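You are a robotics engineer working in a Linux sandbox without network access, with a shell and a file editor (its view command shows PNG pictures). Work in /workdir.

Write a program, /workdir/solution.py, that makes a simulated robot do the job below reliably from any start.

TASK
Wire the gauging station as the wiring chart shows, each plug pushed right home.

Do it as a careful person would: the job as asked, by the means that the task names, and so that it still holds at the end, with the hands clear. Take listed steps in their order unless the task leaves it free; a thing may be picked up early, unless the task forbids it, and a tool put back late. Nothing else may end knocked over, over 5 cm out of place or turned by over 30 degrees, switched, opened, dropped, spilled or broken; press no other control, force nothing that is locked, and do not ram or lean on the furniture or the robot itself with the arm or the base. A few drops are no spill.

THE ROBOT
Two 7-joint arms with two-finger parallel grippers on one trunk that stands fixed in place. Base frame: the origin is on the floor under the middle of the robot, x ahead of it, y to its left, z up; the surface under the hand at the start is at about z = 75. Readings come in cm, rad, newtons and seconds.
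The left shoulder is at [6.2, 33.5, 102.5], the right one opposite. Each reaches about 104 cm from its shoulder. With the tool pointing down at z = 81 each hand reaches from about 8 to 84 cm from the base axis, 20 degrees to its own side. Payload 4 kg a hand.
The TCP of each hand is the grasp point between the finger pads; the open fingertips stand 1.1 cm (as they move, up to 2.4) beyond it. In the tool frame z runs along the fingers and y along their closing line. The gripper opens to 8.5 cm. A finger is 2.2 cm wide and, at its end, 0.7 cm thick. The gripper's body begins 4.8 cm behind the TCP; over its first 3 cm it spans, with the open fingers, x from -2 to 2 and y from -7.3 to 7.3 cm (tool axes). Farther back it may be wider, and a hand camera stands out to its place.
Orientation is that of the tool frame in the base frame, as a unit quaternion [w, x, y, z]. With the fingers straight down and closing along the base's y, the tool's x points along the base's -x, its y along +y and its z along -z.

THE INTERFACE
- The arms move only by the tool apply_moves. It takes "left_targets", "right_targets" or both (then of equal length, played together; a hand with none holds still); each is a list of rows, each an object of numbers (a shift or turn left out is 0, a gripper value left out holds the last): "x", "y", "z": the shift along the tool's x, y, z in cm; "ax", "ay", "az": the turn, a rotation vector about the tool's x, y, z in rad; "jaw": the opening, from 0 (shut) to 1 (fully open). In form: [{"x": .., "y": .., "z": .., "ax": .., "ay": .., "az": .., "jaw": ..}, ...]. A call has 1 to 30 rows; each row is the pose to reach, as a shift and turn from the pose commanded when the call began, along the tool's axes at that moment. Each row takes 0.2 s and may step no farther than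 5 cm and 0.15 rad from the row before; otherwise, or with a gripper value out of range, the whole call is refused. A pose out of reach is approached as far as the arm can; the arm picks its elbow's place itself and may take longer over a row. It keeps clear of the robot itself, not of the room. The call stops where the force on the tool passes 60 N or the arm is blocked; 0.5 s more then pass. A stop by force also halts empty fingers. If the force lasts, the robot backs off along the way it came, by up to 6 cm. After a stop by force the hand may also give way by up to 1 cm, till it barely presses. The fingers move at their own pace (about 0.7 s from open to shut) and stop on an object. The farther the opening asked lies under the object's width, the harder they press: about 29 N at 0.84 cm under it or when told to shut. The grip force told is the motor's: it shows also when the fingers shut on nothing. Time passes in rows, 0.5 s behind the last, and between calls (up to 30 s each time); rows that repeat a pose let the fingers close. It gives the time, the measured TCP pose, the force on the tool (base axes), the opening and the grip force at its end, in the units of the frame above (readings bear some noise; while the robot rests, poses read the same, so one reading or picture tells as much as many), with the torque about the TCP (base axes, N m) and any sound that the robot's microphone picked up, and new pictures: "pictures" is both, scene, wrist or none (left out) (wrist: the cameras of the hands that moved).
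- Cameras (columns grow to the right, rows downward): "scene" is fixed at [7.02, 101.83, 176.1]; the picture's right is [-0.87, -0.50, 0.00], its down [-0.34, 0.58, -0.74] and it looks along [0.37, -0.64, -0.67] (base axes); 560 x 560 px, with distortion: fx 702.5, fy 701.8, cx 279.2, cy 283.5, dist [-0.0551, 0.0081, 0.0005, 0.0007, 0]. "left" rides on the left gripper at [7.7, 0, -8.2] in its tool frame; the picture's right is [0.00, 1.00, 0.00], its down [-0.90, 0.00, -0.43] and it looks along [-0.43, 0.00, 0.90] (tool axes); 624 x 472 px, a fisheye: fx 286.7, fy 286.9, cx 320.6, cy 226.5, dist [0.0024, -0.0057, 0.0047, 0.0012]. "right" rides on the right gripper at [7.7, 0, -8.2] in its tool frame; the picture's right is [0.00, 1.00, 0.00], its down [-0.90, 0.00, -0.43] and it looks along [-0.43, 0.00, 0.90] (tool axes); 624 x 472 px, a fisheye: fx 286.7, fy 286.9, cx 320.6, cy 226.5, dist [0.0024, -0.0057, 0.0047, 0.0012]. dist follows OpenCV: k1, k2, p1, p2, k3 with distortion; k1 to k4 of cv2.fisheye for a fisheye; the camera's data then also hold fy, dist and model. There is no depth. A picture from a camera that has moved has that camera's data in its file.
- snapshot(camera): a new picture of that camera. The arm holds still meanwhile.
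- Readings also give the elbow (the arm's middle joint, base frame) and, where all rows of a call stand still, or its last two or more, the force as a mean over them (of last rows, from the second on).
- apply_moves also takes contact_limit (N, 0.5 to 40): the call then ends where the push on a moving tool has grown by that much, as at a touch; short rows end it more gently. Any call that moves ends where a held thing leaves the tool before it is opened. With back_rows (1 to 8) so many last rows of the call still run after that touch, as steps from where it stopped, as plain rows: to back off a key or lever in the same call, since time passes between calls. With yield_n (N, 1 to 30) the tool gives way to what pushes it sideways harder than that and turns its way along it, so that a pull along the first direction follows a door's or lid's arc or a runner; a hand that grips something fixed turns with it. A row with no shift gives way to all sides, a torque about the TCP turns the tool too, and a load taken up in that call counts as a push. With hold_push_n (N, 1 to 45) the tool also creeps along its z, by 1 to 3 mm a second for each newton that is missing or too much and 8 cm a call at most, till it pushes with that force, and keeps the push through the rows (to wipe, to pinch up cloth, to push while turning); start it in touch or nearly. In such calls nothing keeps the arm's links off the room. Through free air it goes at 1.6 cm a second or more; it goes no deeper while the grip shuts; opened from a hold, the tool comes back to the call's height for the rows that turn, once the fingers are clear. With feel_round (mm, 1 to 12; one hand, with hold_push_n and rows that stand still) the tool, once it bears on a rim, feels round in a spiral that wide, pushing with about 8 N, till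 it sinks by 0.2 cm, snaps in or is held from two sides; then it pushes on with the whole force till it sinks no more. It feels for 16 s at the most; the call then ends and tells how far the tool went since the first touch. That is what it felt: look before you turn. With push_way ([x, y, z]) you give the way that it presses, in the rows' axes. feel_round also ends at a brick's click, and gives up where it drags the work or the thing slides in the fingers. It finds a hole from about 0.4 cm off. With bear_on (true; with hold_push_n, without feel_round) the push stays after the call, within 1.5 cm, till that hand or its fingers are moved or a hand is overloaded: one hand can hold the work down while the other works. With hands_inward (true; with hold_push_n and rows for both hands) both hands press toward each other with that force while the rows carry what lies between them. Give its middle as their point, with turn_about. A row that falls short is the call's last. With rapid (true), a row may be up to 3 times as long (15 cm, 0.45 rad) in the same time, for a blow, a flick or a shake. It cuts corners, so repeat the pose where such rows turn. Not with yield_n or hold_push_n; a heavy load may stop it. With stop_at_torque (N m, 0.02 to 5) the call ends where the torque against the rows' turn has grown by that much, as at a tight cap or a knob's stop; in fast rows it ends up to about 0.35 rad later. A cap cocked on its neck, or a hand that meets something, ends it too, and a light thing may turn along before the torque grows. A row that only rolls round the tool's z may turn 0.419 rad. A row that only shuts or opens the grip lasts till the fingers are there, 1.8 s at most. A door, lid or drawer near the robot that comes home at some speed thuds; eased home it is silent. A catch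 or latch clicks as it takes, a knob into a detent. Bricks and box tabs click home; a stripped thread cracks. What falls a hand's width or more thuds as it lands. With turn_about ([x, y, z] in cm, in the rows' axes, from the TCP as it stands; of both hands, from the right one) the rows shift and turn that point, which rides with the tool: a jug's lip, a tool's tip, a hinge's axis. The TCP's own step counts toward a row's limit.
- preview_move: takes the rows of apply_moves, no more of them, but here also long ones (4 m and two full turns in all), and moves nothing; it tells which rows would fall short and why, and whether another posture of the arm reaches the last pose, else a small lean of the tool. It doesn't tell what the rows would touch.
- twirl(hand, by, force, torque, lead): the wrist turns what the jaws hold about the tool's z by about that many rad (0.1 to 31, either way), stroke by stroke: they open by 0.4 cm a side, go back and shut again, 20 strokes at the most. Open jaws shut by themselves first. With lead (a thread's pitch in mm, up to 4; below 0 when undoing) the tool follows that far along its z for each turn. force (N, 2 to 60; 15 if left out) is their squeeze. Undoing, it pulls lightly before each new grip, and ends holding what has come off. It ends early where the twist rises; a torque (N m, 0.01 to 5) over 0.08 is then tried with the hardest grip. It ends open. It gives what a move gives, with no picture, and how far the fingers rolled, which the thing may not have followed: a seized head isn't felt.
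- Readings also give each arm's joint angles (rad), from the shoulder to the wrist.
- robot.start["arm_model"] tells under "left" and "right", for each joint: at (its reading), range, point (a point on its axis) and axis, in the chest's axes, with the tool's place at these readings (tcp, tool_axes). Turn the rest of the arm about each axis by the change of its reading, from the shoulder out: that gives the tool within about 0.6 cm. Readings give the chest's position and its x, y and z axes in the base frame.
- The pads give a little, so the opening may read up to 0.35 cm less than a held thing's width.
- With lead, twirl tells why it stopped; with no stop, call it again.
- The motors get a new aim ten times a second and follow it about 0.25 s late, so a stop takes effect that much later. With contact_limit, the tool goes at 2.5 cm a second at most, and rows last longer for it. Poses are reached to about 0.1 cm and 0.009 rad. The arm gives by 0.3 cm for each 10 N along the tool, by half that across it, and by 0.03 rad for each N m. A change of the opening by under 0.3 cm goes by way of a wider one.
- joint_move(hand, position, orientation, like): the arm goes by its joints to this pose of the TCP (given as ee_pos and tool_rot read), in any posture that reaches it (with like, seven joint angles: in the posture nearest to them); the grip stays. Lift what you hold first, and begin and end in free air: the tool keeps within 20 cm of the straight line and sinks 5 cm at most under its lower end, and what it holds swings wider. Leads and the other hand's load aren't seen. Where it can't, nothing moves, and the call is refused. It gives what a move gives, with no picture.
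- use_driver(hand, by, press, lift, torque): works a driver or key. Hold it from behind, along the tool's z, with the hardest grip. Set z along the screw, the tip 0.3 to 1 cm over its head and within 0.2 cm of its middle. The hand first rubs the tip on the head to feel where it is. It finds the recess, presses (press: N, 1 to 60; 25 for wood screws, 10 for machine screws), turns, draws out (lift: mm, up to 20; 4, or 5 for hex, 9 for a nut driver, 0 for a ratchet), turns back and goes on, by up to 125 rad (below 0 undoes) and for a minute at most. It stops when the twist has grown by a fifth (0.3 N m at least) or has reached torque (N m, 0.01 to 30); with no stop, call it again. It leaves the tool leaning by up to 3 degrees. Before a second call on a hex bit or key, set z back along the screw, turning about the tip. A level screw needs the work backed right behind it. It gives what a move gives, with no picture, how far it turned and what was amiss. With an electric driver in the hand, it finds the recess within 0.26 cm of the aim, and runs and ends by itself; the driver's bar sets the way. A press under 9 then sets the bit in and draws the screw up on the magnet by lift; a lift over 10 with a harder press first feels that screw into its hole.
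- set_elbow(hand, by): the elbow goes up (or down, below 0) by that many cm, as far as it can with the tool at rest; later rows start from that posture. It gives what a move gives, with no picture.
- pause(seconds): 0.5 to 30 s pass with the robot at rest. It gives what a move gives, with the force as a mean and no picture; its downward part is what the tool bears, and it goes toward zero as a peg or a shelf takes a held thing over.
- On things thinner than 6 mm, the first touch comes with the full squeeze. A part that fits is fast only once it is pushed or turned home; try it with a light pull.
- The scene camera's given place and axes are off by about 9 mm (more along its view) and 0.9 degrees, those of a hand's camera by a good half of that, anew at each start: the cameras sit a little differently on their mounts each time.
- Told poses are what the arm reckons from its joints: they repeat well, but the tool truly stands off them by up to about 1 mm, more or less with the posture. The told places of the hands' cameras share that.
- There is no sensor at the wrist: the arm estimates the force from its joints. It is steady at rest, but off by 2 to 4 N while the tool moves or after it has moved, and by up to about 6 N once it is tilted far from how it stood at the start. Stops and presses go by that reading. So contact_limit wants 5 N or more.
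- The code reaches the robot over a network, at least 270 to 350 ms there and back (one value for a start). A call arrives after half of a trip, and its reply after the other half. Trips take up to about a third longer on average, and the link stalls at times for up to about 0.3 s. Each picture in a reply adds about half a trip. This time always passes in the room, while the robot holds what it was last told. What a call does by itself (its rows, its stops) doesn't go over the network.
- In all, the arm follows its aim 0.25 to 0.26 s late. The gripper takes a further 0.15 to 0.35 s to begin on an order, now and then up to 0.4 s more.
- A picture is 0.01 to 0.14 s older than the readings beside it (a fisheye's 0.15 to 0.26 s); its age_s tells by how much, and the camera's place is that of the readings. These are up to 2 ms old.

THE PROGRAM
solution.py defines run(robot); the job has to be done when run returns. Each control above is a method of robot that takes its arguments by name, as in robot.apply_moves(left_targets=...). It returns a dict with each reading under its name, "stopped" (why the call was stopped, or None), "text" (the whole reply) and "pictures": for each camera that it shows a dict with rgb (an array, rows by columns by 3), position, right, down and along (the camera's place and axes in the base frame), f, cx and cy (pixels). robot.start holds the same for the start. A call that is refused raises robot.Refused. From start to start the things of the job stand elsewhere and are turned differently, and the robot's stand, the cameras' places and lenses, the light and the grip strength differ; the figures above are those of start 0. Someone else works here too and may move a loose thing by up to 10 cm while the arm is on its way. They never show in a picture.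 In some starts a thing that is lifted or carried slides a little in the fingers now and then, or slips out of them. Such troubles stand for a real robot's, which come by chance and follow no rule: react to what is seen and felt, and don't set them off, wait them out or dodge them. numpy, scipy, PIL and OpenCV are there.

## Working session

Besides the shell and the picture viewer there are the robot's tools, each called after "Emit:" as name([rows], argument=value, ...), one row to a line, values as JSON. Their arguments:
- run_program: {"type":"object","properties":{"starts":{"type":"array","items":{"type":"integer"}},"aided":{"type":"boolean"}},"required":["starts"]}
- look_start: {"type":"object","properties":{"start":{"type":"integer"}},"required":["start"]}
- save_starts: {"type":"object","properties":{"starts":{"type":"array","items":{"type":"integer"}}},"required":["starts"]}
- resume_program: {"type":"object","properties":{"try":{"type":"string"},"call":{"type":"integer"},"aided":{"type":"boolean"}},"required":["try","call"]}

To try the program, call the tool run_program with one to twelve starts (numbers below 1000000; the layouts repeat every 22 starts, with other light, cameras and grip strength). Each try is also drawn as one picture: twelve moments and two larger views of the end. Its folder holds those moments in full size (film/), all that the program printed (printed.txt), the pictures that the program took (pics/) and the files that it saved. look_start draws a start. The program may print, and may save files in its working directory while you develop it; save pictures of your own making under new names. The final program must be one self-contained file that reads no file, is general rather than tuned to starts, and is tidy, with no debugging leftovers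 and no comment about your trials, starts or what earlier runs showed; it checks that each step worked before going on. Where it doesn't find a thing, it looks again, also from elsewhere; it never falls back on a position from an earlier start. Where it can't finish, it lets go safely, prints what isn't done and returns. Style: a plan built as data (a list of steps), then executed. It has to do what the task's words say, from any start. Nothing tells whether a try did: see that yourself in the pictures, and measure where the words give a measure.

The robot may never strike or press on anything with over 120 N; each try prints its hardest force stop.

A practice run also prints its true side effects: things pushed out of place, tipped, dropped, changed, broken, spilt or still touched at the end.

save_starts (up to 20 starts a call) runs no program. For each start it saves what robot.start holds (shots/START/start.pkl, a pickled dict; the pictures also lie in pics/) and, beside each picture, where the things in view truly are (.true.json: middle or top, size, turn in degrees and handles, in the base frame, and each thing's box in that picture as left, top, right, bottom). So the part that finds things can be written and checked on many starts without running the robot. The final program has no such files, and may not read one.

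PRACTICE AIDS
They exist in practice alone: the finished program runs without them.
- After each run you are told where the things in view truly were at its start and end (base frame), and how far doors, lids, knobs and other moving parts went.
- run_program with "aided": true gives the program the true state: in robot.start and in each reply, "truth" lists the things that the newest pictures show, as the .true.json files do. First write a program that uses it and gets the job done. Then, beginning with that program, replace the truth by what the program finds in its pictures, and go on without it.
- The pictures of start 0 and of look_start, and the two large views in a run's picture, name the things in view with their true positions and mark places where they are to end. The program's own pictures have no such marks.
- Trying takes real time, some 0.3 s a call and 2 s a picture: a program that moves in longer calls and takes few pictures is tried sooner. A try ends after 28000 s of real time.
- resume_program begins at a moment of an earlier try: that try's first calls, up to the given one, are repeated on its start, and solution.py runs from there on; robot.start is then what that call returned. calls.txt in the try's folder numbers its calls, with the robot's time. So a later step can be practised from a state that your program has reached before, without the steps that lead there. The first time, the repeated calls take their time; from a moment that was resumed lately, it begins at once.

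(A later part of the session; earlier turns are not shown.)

View /workdir/tmp/a.png

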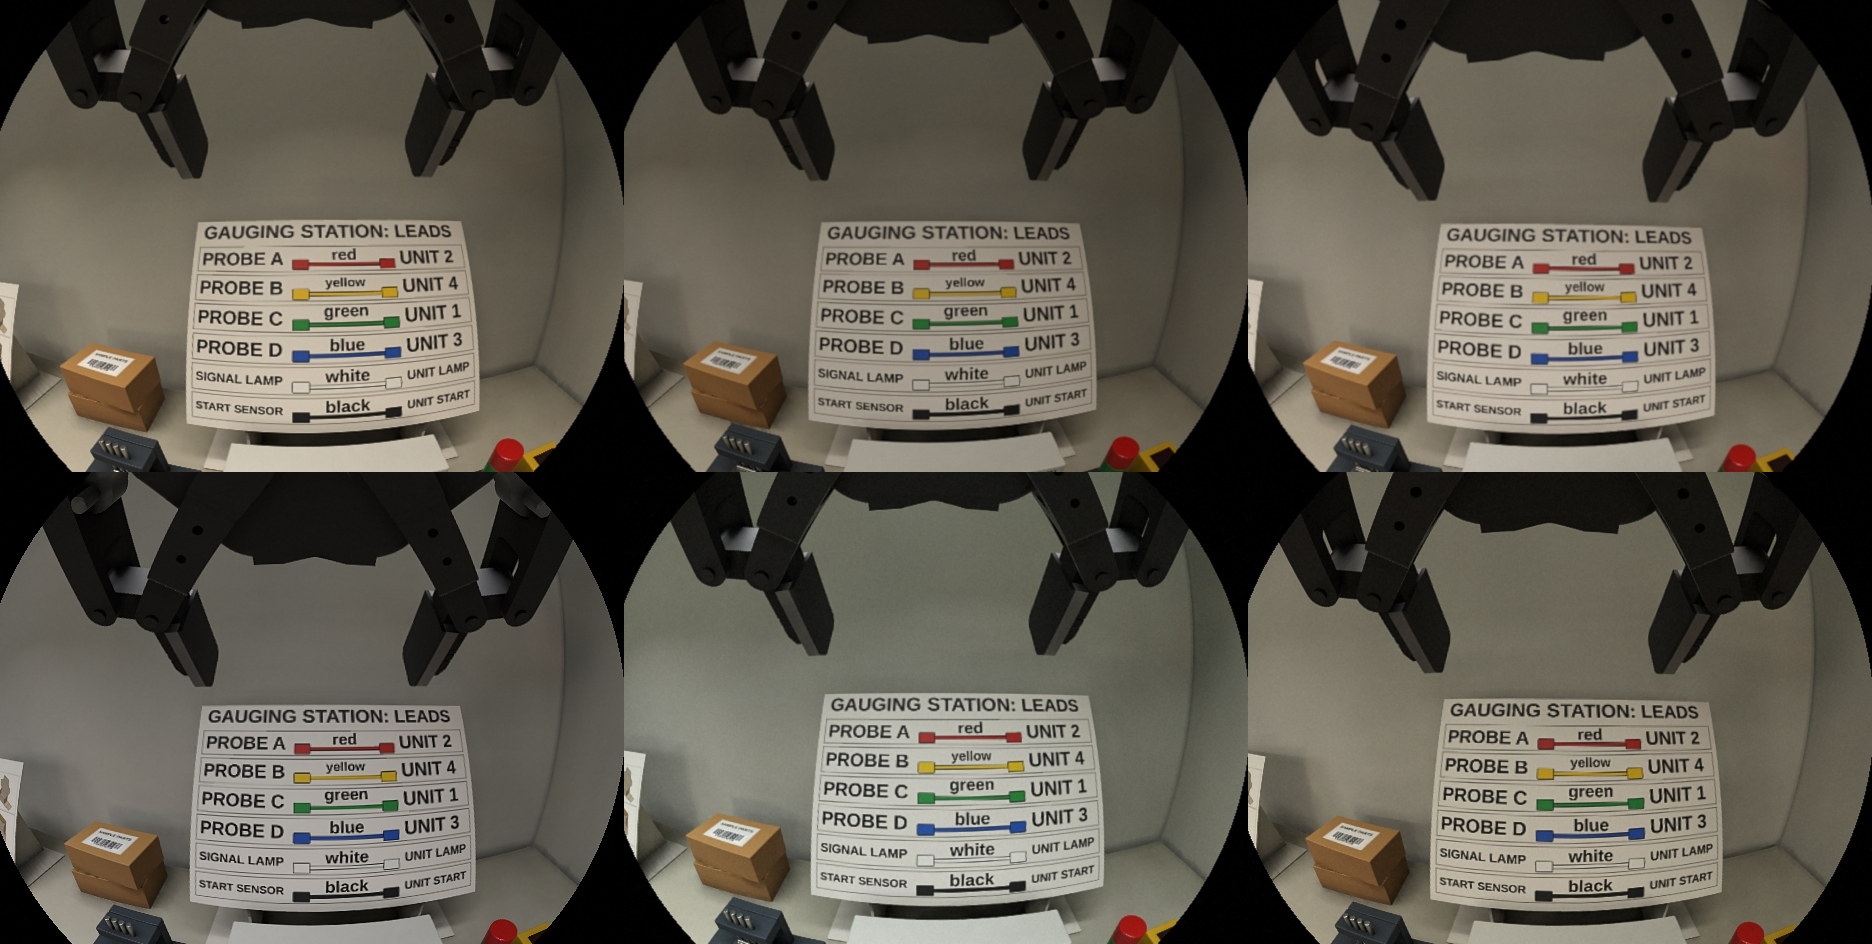

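```bash
cd /workdir && ls -la . src dev && cat build.sh && wc -l src/* && cat src/a_head.py src/b_arm.py
```

```text
.:
total 92
drwxr-xr-x  9 agent agent  4096 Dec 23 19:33 .
drwxr-xr-x 22 root  root   4096 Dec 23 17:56 ..
-rw-r--r--  1 agent agent   193 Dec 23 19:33 build.sh
drwxr-xr-x  2 agent agent  4096 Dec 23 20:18 dev
drwxr-xr-x  2 agent agent  4096 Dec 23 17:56 pics
drwxr-xr-x 41 agent agent  4096 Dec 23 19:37 runs
drwxr-xr-x 26 agent agent  4096 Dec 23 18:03 shots
-rw-r--r--  1 agent agent 51147 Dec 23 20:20 solution.py
drwxr-xr-x  2 agent agent  4096 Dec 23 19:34 src
drwxr-xr-x  3 agent agent  4096 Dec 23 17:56 start0
drwxr-xr-x  2 agent agent  4096 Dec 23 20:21 tmp

dev:
total 32
drwxr-xr-x 2 agent agent 4096 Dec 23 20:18 .
drwxr-xr-x 9 agent agent 4096 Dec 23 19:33 ..
-rw-r--r-- 1 agent agent 3639 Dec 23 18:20 base.py
-rw-r--r-- 1 agent agent 1359 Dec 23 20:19 data.py
-rw-r--r-- 1 agent agent 2321 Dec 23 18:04 geo.py
-rw-r--r-- 1 agent agent 1576 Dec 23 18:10 kin.py
-rw-r--r-- 1 agent agent  641 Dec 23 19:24 mont.py
-rw-r--r-- 1 agent agent 2709 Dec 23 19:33 wrap.py

src:
total 64
drwxr-xr-x 2 agent agent  4096 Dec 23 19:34 .
drwxr-xr-x 9 agent agent  4096 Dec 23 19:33 ..
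-rw-r--r-- 1 agent agent  1145 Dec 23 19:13 a_head.py
-rw-r--r-- 1 agent agent  9558 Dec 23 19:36 b_arm.py
-rw-r--r-- 1 agent agent  2727 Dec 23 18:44 c_view.py
-rw-r--r-- 1 agent agent  6659 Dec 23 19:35 d_station.py
-rw-r--r-- 1 agent agent  7179 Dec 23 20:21 e_plugs.py
-rw-r--r-- 1 agent agent 20014 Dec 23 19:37 g_job.py
cd /workdir; cat src/[a-g]_*.py > tmp/lib.py; cat tmp/lib.py dev/wrap.py > solution.py; python -m pyflakes solution.py 2>/dev/null; python -c "import ast;ast.parse(open('solution.py').read())"
   49 src/a_head.py
  197 src/b_arm.py
   65 src/c_view.py
  141 src/d_station.py
  127 src/e_plugs.py
  387 src/g_job.py
  966 total
"""Wires the gauging station as its chart shows.

Lengths are in cm, angles in rad, forces in N; places are in the robot's base frame.
"""
from collections import namedtuple

import cv2
import numpy as np
from scipy import ndimage, optimize
from scipy.cluster import hierarchy
from scipy.spatial.transform import Rotation

TABLE = 75.0
UP = np.array([0.0, 0.0, 1.0])
SOCKET_HEIGHT = 4.0
PLUG_LEVEL = TABLE + 0.7
SAFE = TABLE + 16.0
CAMERA = np.array([7.7, 0.0, -8.2])


class Trouble(Exception):
    """A step did not work out."""


def unit(v):
    return np.asarray(v, float) / np.linalg.norm(v)


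def turn(rotvec):
    return cv2.Rodrigues(np.asarray(rotvec, float))[0]


def rotvec(matrix):
    return Rotation.from_matrix(matrix).as_rotvec()


def wrap(angle):
    return (angle + np.pi) % (2 * np.pi) - np.pi


def ahead(heading):
    return np.array([np.cos(heading), np.sin(heading), 0.0])


def attitude(heading, tilt=0.0, roll=0.0):
    """Tool axes: fingers down, camera behind, fingertips swung ahead by tilt and left by roll."""
    return turn([0, 0, heading]) @ turn([roll, 0, 0]) @ turn([0, -tilt, 0]) @ np.diag([-1.0, 1, -1])


# ---------------------------------------------------------------- arms

class Chain:
    """Kinematics of one arm."""

    def __init__(self, start, hand):
        model = start["arm_model"][hand]
        chest, origin = np.array(start["chest axes"]).T, np.array(start["chest position"])
        self.rest, self.limit = np.array(model["at"]), np.array(model["range"])
        self.points = np.array(model["point"]) @ chest.T + origin
        self.axes = np.array([unit(chest @ axis) for axis in model["axis"]])
        self.tcp = chest @ model["tcp"] + origin
        self.tool = Rotation.from_matrix(chest @ np.array(model["tool_axes"]).T).as_matrix()

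    def forward(self, q):
        """TCP, tool axes, and each joint's point and axis."""
        rot, shift, points, axes = np.eye(3), np.zeros(3), [], []
        for point, axis, angle in zip(self.points, self.axes, np.asarray(q) - self.rest):
            points.append(rot @ point + shift)
            axes.append(rot @ axis)
            rot = rot @ turn(axis * angle)
            shift = points[-1] - rot @ point
        return rot @ self.tcp + shift, rot @ self.tool, np.array(points), np.array(axes)

    @staticmethod
    def lean(points):
        """How far the elbow is swung to the left about the line from shoulder to wrist."""
        line = unit(points[5] - points[1])
        left = unit([-line[1], line[0], 0.0])
        elbow = points[3] - points[1]
        return np.arctan2(elbow @ left, elbow @ np.cross(line, left))

    def inverse(self, pos, rot, seed, lean):
        """Joint angles near seed for a pose and an elbow lean, or None."""
        q = np.array(seed, float)
        for _ in range(40):
            tcp, tool, points, axes = self.forward(q)
            now = self.lean(points)
            error = np.r_[(pos - tcp) / 30, rotvec(rot @ tool.T), lean - now]
            if np.abs(error).max() < 2e-3:
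                return wrap(q)
            jac = np.vstack([np.cross(axes, tcp - points).T / 30, axes.T, np.zeros(7)])
            for i in range(4):
                moved = points.copy()
                moved[i + 1:] += 1e-4 * np.cross(axes[i], points[i + 1:] - points[i])
                jac[6, i] = (self.lean(moved) - now) / 1e-4
            step = np.linalg.solve(jac.T @ jac + 1e-4 * np.eye(7), jac.T @ error)
            q += step * min(1.0, 0.4 / np.abs(step).max())
        return None


class Arm:
    """One arm with its gripper and camera.

    It works with the wrist turned over, which puts the stops of the last joint behind the hand,
    and with the elbow leaning left, away from the wall at the bench's right end.
    """
    TURN_OVER = {"left": (-0.75, 0.25, -0.9, 1.5, 0.35), "right": (1.05, 0.25, 0.9, 1.5, -0.35)}
    HOME = {"left": (42.0, 54.0, 108.0), "right": (42.0, -35.0, 108.0)}
    JOINT_ROOM = np.array([0.15, 0.15, 0.15, 0.05, 0.12, 0.15, 0.2])

    def __init__(self, robot, hand):
        self.robot, self.hand = robot, hand
        self.chain = Chain(robot.start, hand)
        self.mount = np.zeros(6)
        *upper, twist = self.TURN_OVER[hand]
        self.seed = np.r_[upper, twist - np.sign(twist) * np.pi, -1.2, 0.0]
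        self.read(robot.start)
        self.aim = self.pos, self.rot
        self.held = None

    def read(self, reply):
        w, x, y, z = reply[self.hand + "_tool_rot"]
        self.rot = Rotation.from_quat([x, y, z, w]).as_matrix()
        self.pos = np.array(reply[self.hand + "_ee_pos"], float)
        self.force = np.array(reply[self.hand + "_wrist_force"], float)
        self.width = reply[self.hand + "_gripper_width"]
        self.joints = np.array(reply[self.hand + "_joint angles"], float)
        self.text = reply["text"]

    def look(self):
        return View(self.robot.snapshot(camera=self.hand)["pictures"][self.hand], self.mount)

    def posture(self, pos, rot, then=None):
        """Joint angles for a pose, from which the hand can go straight on to a second place; or None."""
        for lean in (0.3, 0.5, 0.75, 1.0):
            q = self.solve(pos, rot, lean)
            if q is not None and (then is None or self.solve(then, rot, lean) is not None):
                return q
        return None

    def solve(self, pos, rot, lean):
        """Joint angles that keep the joints off their stops and the elbow off the robot's mast, or None."""
        chain = self.chain
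        wrist = pos - rot[:, 2] * np.linalg.norm(chain.tcp - chain.points[5])
        if np.linalg.norm(wrist - chain.points[1]) > 72.0 or (q := chain.inverse(pos, rot, self.seed, lean)) is None:
            return None
        if q[5] > 0:
            q[4:] = wrap(q[4] + np.pi), -q[5], wrap(q[6] + np.pi)
        room = np.minimum(q - chain.limit[:, 0], chain.limit[:, 1] - q)
        elbow = chain.forward(q)[2][3]
        usual = q[4] * self.seed[4] > 0 and q[1] > 0 and q[5] < -0.3
        return q if usual and (room > self.JOINT_ROOM).all() and np.hypot(elbow[0] + 5, elbow[1]) > 18 else None

    def reaches(self, pos, rot):
        """Whether the hand can come down to a pose from the safe height."""
        return self.posture(np.r_[pos[:2], SAFE], rot, pos) is not None

    def to_joints(self, q, pose=None):
        """Goes to joint angles; False where the robot knows no way there."""
        pos, rot = pose or self.chain.forward(q)[:2]
        x, y, z, w = Rotation.from_matrix(rot).as_quat().tolist()
        try:
            reply = self.robot.joint_move(hand=self.hand, position=pos.tolist(),
                                          orientation=[w, x, y, z], like=np.asarray(q).tolist())
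        except self.robot.Refused:
            return False
        self.read(reply)
        self.aim = (self.pos, self.rot) if reply["stopped"] else (pos, rot)
        if reply["stopped"] or np.linalg.norm(self.pos - pos) > 1.5:
            raise Trouble(f"the {self.hand} arm was stopped: {reply['stopped']}")
        return True

    def turn_wrist_over(self):
        *upper, twist = self.TURN_OVER[self.hand]
        for q in (np.r_[upper, twist, 0.5, np.clip(self.joints[6], -2.8, 2.8)], np.r_[self.seed[:5], -0.5, 0.0]):
            if not self.to_joints(q):
                raise Trouble(f"the {self.hand} wrist could not be turned over")

    def rows(self, path, jaw=None):
        """Rows for apply_moves through a list of poses."""
        pos, rot = self.aim
        rows = [dict(zip(("x", "y", "z", "ax", "ay", "az"),
                         np.r_[rot.T @ (p - pos), rotvec(rot.T @ r)].tolist())) for p, r in path]
        return [dict(row, jaw=jaw / 8.5) for row in rows] if jaw is not None else rows

    def follow(self, waypoints, jaw=None, stride=4.0, rest=0, **options):
        """Moves in straight lines through (place, axes) pairs; returns why it stopped early, or None."""
        path, (pos, rot) = [], self.aim
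        for goal, goal_rot in waypoints:
            spin = rotvec(rot.T @ goal_rot)
            n = int(np.ceil(max(np.linalg.norm(goal - pos) / stride, np.linalg.norm(spin) / 0.13, 1)))
            path += [(pos + (goal - pos) * i / n, rot @ turn(spin * i / n)) for i in range(1, n + 1)]
            pos, rot = path[-1]
        path += path[-1:] * rest
        while path:
            n = next((i for i, (_, r) in enumerate(path[:30])
                      if np.linalg.norm(rotvec(self.aim[1].T @ r)) > 2.0), 30)
            part, path = path[:n], path[n:]
            reply = self.robot.apply_moves(**{self.hand + "_targets": self.rows(part, jaw)}, **options)
            self.read(reply)
            self.aim = part[-1]
            short = (np.linalg.norm(self.pos - self.aim[0]) > 2.0
                     or np.linalg.norm(rotvec(self.rot.T @ self.aim[1])) > 0.08 or "short" in self.text)
            if reply["stopped"] or short or "hold_push_n" in options:
                self.aim = self.pos, self.rot
                return reply["stopped"] or ("fell short" if short else None)
        return None

    def move(self, pos=None, rot=None, **options):
        pos = self.aim[0] if pos is None else np.asarray(pos, float)
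        return self.follow([(pos, self.aim[1] if rot is None else rot)], **options)

    def travel(self, pos, rot, then=None):
        """Goes through free air by the joints, in pieces that stay near the straight line."""
        pos = np.asarray(pos, float)
        goal = self.posture(pos, rot, then)
        if goal is None:
            raise Trouble(f"{pos.round()} is out of the {self.hand} arm's reach")
        for _ in range(3):
            straight = (self.pos + pos) / 2
            tcp, tool, _, _ = self.chain.forward((self.joints + goal) / 2)
            if np.linalg.norm(tcp - straight) < 5.0 and tcp[2] > min(self.pos[2], pos[2]) - 1.0:
                break
            middle = self.posture(straight, tool)
            if middle is None or not self.to_joints(middle):
                break
        if not self.to_joints(goal, (pos, rot)) and self.move(pos, rot):
            raise Trouble(f"the {self.hand} arm finds no way to {pos.round()}")

    def go_above(self, pos, rot):
        """Goes to the safe height over a pose."""
        self.rise()
        self.travel(np.r_[pos[:2], SAFE], rot, pos)

    def rise(self, height=SAFE):
        """Goes straight up to where the hand is clear of the station and the leads."""
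        if self.pos[2] < height - 1.0:
            self.move(np.r_[self.aim[0][:2], height])

    def go_home(self):
        home = np.array(self.HOME[self.hand])
        if np.linalg.norm(self.pos - home) > 2.0:
            self.rise()
            self.travel(home, attitude(0.0, 0.3))
```

```bash
cd /workdir && cat src/c_view.py src/d_station.py src/e_plugs.py
```

```text
# ---------------------------------------------------------------- pictures

class View:
    """A hand camera's picture; mount is the camera's shift and turn from its told pose."""

    def __init__(self, picture, mount):
        self.rgb, self.mount = picture["rgb"].astype(np.float32), mount
        self.told_pos = np.array(picture["position"], float)
        self.told_axes = np.array([picture["right"], picture["down"], picture["along"]], float)
        self.focal = np.array([picture["f"], picture["fy"]])
        self.centre = np.array([picture["cx"], picture["cy"]])
        self.lens = np.r_[picture["dist"][::-1], 1.0]

    @property
    def pos(self):
        return self.told_pos + self.told_axes.T @ self.mount[:3]

    @property
    def axes(self):
        return turn(self.mount[3:]).T @ self.told_axes

    def project(self, points):
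        local = (np.asarray(points, float) - self.pos) @ self.axes.T
        radius = np.hypot(local[..., 0], local[..., 1]) + 1e-9
        angle = np.arctan2(radius, local[..., 2])
        bent = angle * np.polyval(self.lens, angle * angle)
        return self.centre + self.focal * local[..., :2] * (bent / radius)[..., None]

    def locate(self, pixels, height):
        """The points at a given height that pixels show."""
        flat = (pixels - self.centre) / self.focal
        angle = bent = np.linalg.norm(flat, axis=-1, keepdims=True) + 1e-9
        for _ in range(3):
            angle = bent / np.polyval(self.lens, angle * angle)
        rays = np.concatenate([flat / bent * np.sin(angle), np.cos(angle)], axis=-1) @ self.axes
        return self.pos + rays * (height - self.pos[2]) / rays[..., 2:]

    def sample(self, points):
        """Colours at a two-dimensional array of points."""
        return cv2.remap(self.rgb, self.project(points).astype(np.float32), None, cv2.INTER_LINEAR)


def grid(origin, first, a, second, b):
    """The points origin + a[i] * first + b[j] * second."""
    return origin + a[:, None, None] * np.asarray(first) + b[None, :, None] * np.asarray(second)


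def peaks(score, size, floor):
    """Indices of the local maxima over floor, best first."""
    found = np.argwhere((score == ndimage.maximum_filter(score, size)) & (score > floor))
    return sorted(map(tuple, found), key=lambda index: -score[index])


def vertex(values):
    """Where the parabola through three neighbouring values peaks, in steps from the middle one."""
    before, middle, after = values
    return (before - after) / (2 * (before - 2 * middle + after) - 1e-9)


def camera_pose(place, heading, tilt, roll=0.0):
    """The hand's pose that puts its camera at a place."""
    rot = attitude(heading, tilt, roll)
    return place - rot @ CAMERA, rot


# ---------------------------------------------------------------- the station

def ring_pattern(hole, panel, step, blur):
    """A socket from the front: dark hole, light ring, dark rim, then the panel's shade."""
    ticks = np.arange(-round(1.1 / step), round(1.1 / step) + 1) * step
    radius = np.hypot(*np.meshgrid(ticks, ticks))
    shade = np.select([radius < hole, radius < 0.78, radius < 0.88], [0.05, 1.0, 0.1], panel)
    return cv2.GaussianBlur(shade.astype(np.float32), (0, 0), blur / step)


def find_row(views):
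    """The two ends of the row of sockets, left one first, from distant views; or None."""
    xs, ys = np.arange(40.0, 90.0, 0.2), np.arange(70.0, -70.0, -0.1)
    pattern, spots = ring_pattern(0.28, 0.2, 0.1, 0.15), []
    for view in views:
        strips = (view.sample(grid([x, 0, TABLE + SOCKET_HEIGHT], UP, np.arange(-11, 12) * 0.1, [0, 1, 0], ys))
                  for x in xs)
        score = np.array([cv2.matchTemplate(s.mean(2), pattern, cv2.TM_CCOEFF_NORMED)[0] for s in strips])
        spots += [(xs[i], ys[j + 11], score[i, j]) for i, j in peaks(score, (25, 25), 0.8)[:12]]
    best, best_score = None, 0.0
    places, scores = np.array(spots).reshape(-1, 3)[:, :2], np.array(spots).reshape(-1, 3)[:, 2]
    for a in places:
        for b in places:
            if a[1] - b[1] < 30.0:
                continue
            along = unit(b - a)
            near = np.abs((places - a) @ [along[1], -along[0]]) < 1.2
            if near.sum() >= 5 and scores[near].sum() > best_score:
                best, best_score = places[near], scores[near].sum()
    if best is None:
        return None
    line = np.polyfit(best[:, 1], best[:, 0], 1)
    return [np.array([np.polyval(line, y), y, TABLE + SOCKET_HEIGHT]) for y in (best[:, 1].max(), best[:, 1].min())]


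def find_rings(view, ends):
    """The pixels of the sockets that a close view shows in the row between ends."""
    step, left = 0.05, unit(ends[0] - ends[1])
    us, vs = np.arange(-15.0, np.linalg.norm(ends[0] - ends[1]) + 15.0, step), np.arange(-3.0, 3.0, step)
    points = grid(ends[1], UP, vs, left, us)
    image = view.sample(points)
    grey = image.mean(2)
    score = np.max([cv2.matchTemplate(grey, ring_pattern(hole, panel, step, 0.08), cv2.TM_CCOEFF_NORMED)
                    for hole in (0.24, 0.38) for panel in (0.15, 0.6, 0.95)], axis=0)
    margin, rings = (len(vs) - len(score)) // 2, []
    for i, j in peaks(score, (len(vs) * 2, 61), 0.8):
        if not (0 < i < score.shape[0] - 1 and 0 < j < score.shape[1] - 1):
            continue
        point = points[i + margin, j + margin]
        if np.linalg.norm(point - view.pos) > 36.0 or abs(unit(point - view.pos) @ left) > 0.75:
            continue
        if grey[i:i + 2 * margin, j:j + 2 * margin].min() > 0:
            point = point + (vertex(score[i - 1:i + 2, j]) * UP + vertex(score[i, j - 1:j + 2]) * left) * step
            rings.append(view.project(point))
    return rings


def adjust(mounts, start, misfit):
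    """Fits the cameras' mounts, in place, and further unknowns; returns the latter."""
    def errors(x):
        for mount, values in zip(mounts, x[:12].reshape(2, 6)):
            mount[:] = values
        return np.r_[misfit(x[12:]), x[:12] / np.tile(np.repeat([0.6, 0.01], 3), 2)]

    fit = optimize.least_squares(errors, np.r_[np.ravel(mounts), np.ravel(start)], loss="soft_l1", x_scale="jac")
    errors(fit.x)
    return fit.x[12:]


def measure_sockets(views, ends, mounts):
    """All sockets that the close views agree on, from left to right. Corrects the mounts on the way."""
    height = TABLE + SOCKET_HEIGHT
    rings = {view: np.array(pixels) for view in views if len(pixels := find_rings(view, ends)) > 1}
    if len(rings) < 4:
        return []

    def located():
        return np.vstack([view.locate(pixels, height) for view, pixels in rings.items()])

    def off_line(line):
        x, y, _ = located().T
        return (x - np.polyval(line, y)) / 0.3

    def off_picture(places):
        places, errors = places.reshape(-1, 3), []
        for (view, pixels), shown in zip(rings.items(), np.split(numbers, breaks)):
            errors.append(view.project(places[shown]) - pixels)
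        return np.r_[np.vstack(errors).ravel(), (places[:, 2] - height) / 0.2]

    adjust(mounts, [0.0, ends[0][0]], off_line)
    breaks = np.cumsum([len(pixels) for pixels in rings.values()])[:-1]
    for _ in range(3):
        points = located()
        numbers = hierarchy.fclusterdata(points, 2.2, "distance", method="average") - 1
        guesses = [np.median(points[numbers == k], axis=0) for k in range(numbers.max() + 1)]
        places = adjust(mounts, guesses, off_picture).reshape(-1, 3)
    good = np.linalg.norm(located() - places[numbers], axis=1) < 0.4
    return sorted((place for k, place in enumerate(places) if good[numbers == k].sum() >= 2), key=lambda p: -p[1])


class Station:
    """The row of sockets. Places before it are told as along (to the right), out (from the panels) and up."""

    def __init__(self, first, last, sockets=None):
        self.sockets = sockets or {}
        self.seated = {}
        self.origin = np.r_[first[:2], TABLE]
        self.length = np.linalg.norm((last - first)[:2])
        self.right = unit((last - first) * [1, 1, 0])
        self.into = np.cross(UP, self.right)
        self.heading = np.arctan2(self.into[1], self.into[0])

    def place(self, along, out, up=0.0):
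        return self.origin + along * self.right - out * self.into + up * UP

    def coordinates(self, points):
        offset = np.asarray(points) - self.origin
        return offset @ self.right, -offset @ self.into, offset[..., 2]

    def seat(self, name):
        """The middle of a plug that is right home in a socket."""
        return self.sockets[name] - 1.7 * self.into

    def beside(self, along):
        """Whether a place along the row lies beyond the instruments."""
        return (along < -3.2) | (along > self.length + 4.0)

    def on_bench(self, points):
        along, out, _ = self.coordinates(points)
        return ((out > np.where(self.beside(along), -6.0, 0.3)) & (out < 37.0)
                & (along > -34.0) & (along < self.length + 25.0))

    def blocks(self, points):
        """Whether any of the points lies in or right at an instrument or a seated plug."""
        along, out, up = self.coordinates(points)
        solid = ~self.beside(along) & (((out < 0.3) & (up < 7.4)) | ((out < -1.6) & (up < 18.0)))
        for name in self.seated:
            solid |= (np.abs(along - self.coordinates(self.sockets[name])[0]) < 1.2) & (out < 5.5) & (up < 5.2)
        return solid.any()


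# ---------------------------------------------------------------- leads on the bench

# Logarithm of each colour's red, green and blue over those of the bench top.
TINTS = {"red": (0.1, -0.75, -0.7), "yellow": (0.3, 0.15, -1.05), "green": (-0.8, -0.1, -0.5),
         "blue": (-1.1, -0.55, 0.15), "white": (0.16, 0.19, 0.24), "black": (-1.1, -1.1, -1.0)}
Plug = namedtuple("Plug", "colour pos heading score")


def tint_of(image, seen):
    """The logarithm of a picture over its plain background; 0 where nothing is seen."""
    if not seen.any():
        return image * 0
    filled = np.where(seen[..., None], image, np.median(image[seen], axis=0))
    rough = cv2.resize(cv2.medianBlur(filled[::4, ::4].astype(np.uint8), 17), image.shape[1::-1]) + 3.0
    odd = np.abs(np.log((cv2.GaussianBlur(filled, (0, 0), 1.5) + 3) / rough)).max(-1) > 0.13
    plain = (seen & ~ndimage.binary_dilation(odd, iterations=3))[..., None].astype(np.float32).repeat(3, -1)
    total, weight = (cv2.GaussianBlur(layer, (0, 0), 14) for layer in ((image + 3) * plain, plain))
    return np.log((image + 3) * (weight + 0.01) / (total + 0.01 * rough)).astype(np.float32) * seen[..., None]


def colour_shares(tint):
    """For each colour, how fully (0 to 1) the pixels of a tint picture show it."""
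    light = tint.mean(-1)
    hue = tint - light[..., None]
    strength = np.linalg.norm(hue, axis=-1) + 1e-6
    shares = {}
    for colour, model in TINTS.items():
        model_hue = np.array(model) - np.mean(model)
        if colour == "white":
            cool = cv2.GaussianBlur(tint[..., 2] - tint[..., 0], (0, 0), 1.0) / (model[2] - model[0])
            share = np.maximum(light / np.mean(model) * 1.5 - 0.3, np.minimum(cool * 1.7 - 0.5, light * 5.0 + 2.0))
            purity = 2.0 - cv2.dilate(strength * (light > -0.8), np.ones((3, 3))) / 0.17
        elif colour == "black":
            share, purity = light / np.mean(model) * 1.5 - 0.3, 2.0 - strength / 0.17
        else:
            along = hue @ unit(model_hue)
            share, purity = along / np.linalg.norm(model_hue) * 1.7 - 0.3, (along / strength - 0.8) / 0.1
        shares[colour] = (np.clip(share, 0, 1) * np.clip(purity, 0, 1)).astype(np.float32)
    return shares


def bulky(tint, radius):
    """The pixels of things too broad to be leads."""
    marked = ndimage.binary_closing(np.abs(tint).max(-1) > 0.27, iterations=2)
    cores = ndimage.distance_transform_edt(marked) > radius
    return ndimage.distance_transform_edt(~cores) < 1.3 * radius if cores.any() else cores


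def patch(along, across):
    """Points spread over two strips that lie mirrored about a plug's axis."""
    u, v = np.meshgrid(np.linspace(*along, 2 + int(abs(along[1] - along[0]) / 0.25)), np.linspace(*across, 3))
    return np.r_[np.c_[u.ravel(), v.ravel()], np.c_[u.ravel(), -v.ravel()]]


class Bench:
    """What one view shows of the bench top, redrawn as seen from above."""
    STEP = 0.1
    # A plug's outline, pin ahead: (points, whether to look for black, not its own colour, weight).
    OUTLINE = [(patch((-1.6, 1.6), (0.3, 0.55)), False, 0.45), (patch((1.35, 1.6), (0.2, 0.45)), False, 0.15),
               (patch((-1.6, -1.35), (0.2, 0.45)), False, 0.1), (patch((-1.6, 1.6), (0.95, 1.2)), False, -0.45),
               (patch((1.9, 2.15), (0.1, 0.6)), False, -0.15), (patch((-2.3, -2.0), (0.55, 0.8)), False, -0.1),
               (patch((-2.6, -2.1), (0.0, 0.2)), True, 0.15), (patch((2.3, 2.8), (0.0, 0.2)), True, -0.1),
               (patch((-4.0, -3.2), (0.0, 0.12)), False, 0.15), (patch((3.3, 4.0), (0.0, 0.12)), False, -0.1)]

    def __init__(self, view, station, centre, size, level=PLUG_LEVEL):
        self.view, self.corner = view, np.array([centre[0] - size[0], centre[1] - size[1], level])
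        points = grid(self.corner, [1, 0, 0], np.arange(0, 2 * size[0], self.STEP),
                      [0, 1, 0], np.arange(0, 2 * size[1], self.STEP))
        pixels, image = view.project(points), view.sample(points)
        sight = points - view.pos
        self.seen = (station.on_bench(points) & (pixels[..., 1] > 2) & (pixels[..., 1] < 268)
                     & (np.linalg.norm(pixels - view.centre, axis=-1) < 285)
                     & (np.linalg.norm(sight, axis=-1) < -1.75 * sight[..., 2]))
        self.tint = tint_of(image, self.seen)
        self.shares = colour_shares(self.tint * ~bulky(self.tint, 2.3 / self.STEP)[..., None])

    def read(self, layer, points):
        """A layer's values at a two-dimensional array of places."""
        cells = ((points[..., :2] - self.corner[:2]) / self.STEP).astype(np.float32)
        return cv2.remap(layer, cells[..., 1], cells[..., 0], cv2.INTER_LINEAR)

    def strangers(self, plug, along, across):
        """How clearly (0 to 1) another lead shows on two strips that lie mirrored about a plug's axis."""
        u, v = patch(along, across).T
        points = plug.pos + np.outer(u, ahead(plug.heading)) + np.outer(v, ahead(plug.heading + np.pi / 2))
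        return max(np.sort(self.read(share, points[None]).ravel())[-3:].mean()
                   for colour, share in self.shares.items() if colour != plug.colour)

    def room(self, points, own):
        """The distance from each of the points to the nearest thing on the bench, but for one lead."""
        taken = (np.abs(self.tint).max(-1) > 0.16) & (cv2.dilate(self.shares[own], np.ones((9, 9))) < 0.5)
        free = self.seen & ~ndimage.binary_opening(taken, np.ones((2, 2)))
        return self.read(ndimage.distance_transform_edt(free).astype(np.float32), points) * self.STEP

    def fit(self, colour, pose, shifts, turns):
        """The best of the poses (x, y, heading) round a given one, and its score."""
        poses = pose + np.stack(np.meshgrid(shifts, shifts, turns), -1).reshape(-1, 3)
        cos, sin = np.cos(poses[:, 2:]), np.sin(poses[:, 2:])
        scores = 0.0
        for outline, black, weight in self.OUTLINE:
            u, v = outline.T
            points = np.stack([poses[:, :1] + u * cos - v * sin, poses[:, 1:2] + u * sin + v * cos], -1)
            scores = scores + weight * self.read(self.shares["black" if black else colour], points).mean(1)
        return poses[scores.argmax()], scores.max()

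    def plugs(self, colour, floor=0.6):
        """The plugs of one colour, the clearest first."""
        thick = cv2.GaussianBlur(self.shares[colour], (0, 0), 0.6 / self.STEP)
        plugs = []
        for cell in peaks(thick, 25, 0.6 * floor)[:6]:
            pose = np.r_[self.corner[:2] + np.array(cell) * self.STEP, 0.0]
            pose, _ = self.fit(colour, pose, np.arange(-5, 6) * 0.25, np.arange(36) * np.pi / 18)
            pose, score = self.fit(colour, pose, np.arange(-6, 7) * 0.05, np.arange(-8, 9) * 0.02)
            if score > floor:
                plugs.append(Plug(colour, np.r_[pose[:2], PLUG_LEVEL], wrap(pose[2]), score))
        return distinct(plugs)


def distinct(plugs):
    """One plug for each place, the clearest first."""
    kept = []
    for plug in sorted(plugs, key=lambda plug: -plug.score):
        if all(np.linalg.norm(plug.pos - other.pos) > 2.0 for other in kept):
            kept.append(plug)
    return kept
```

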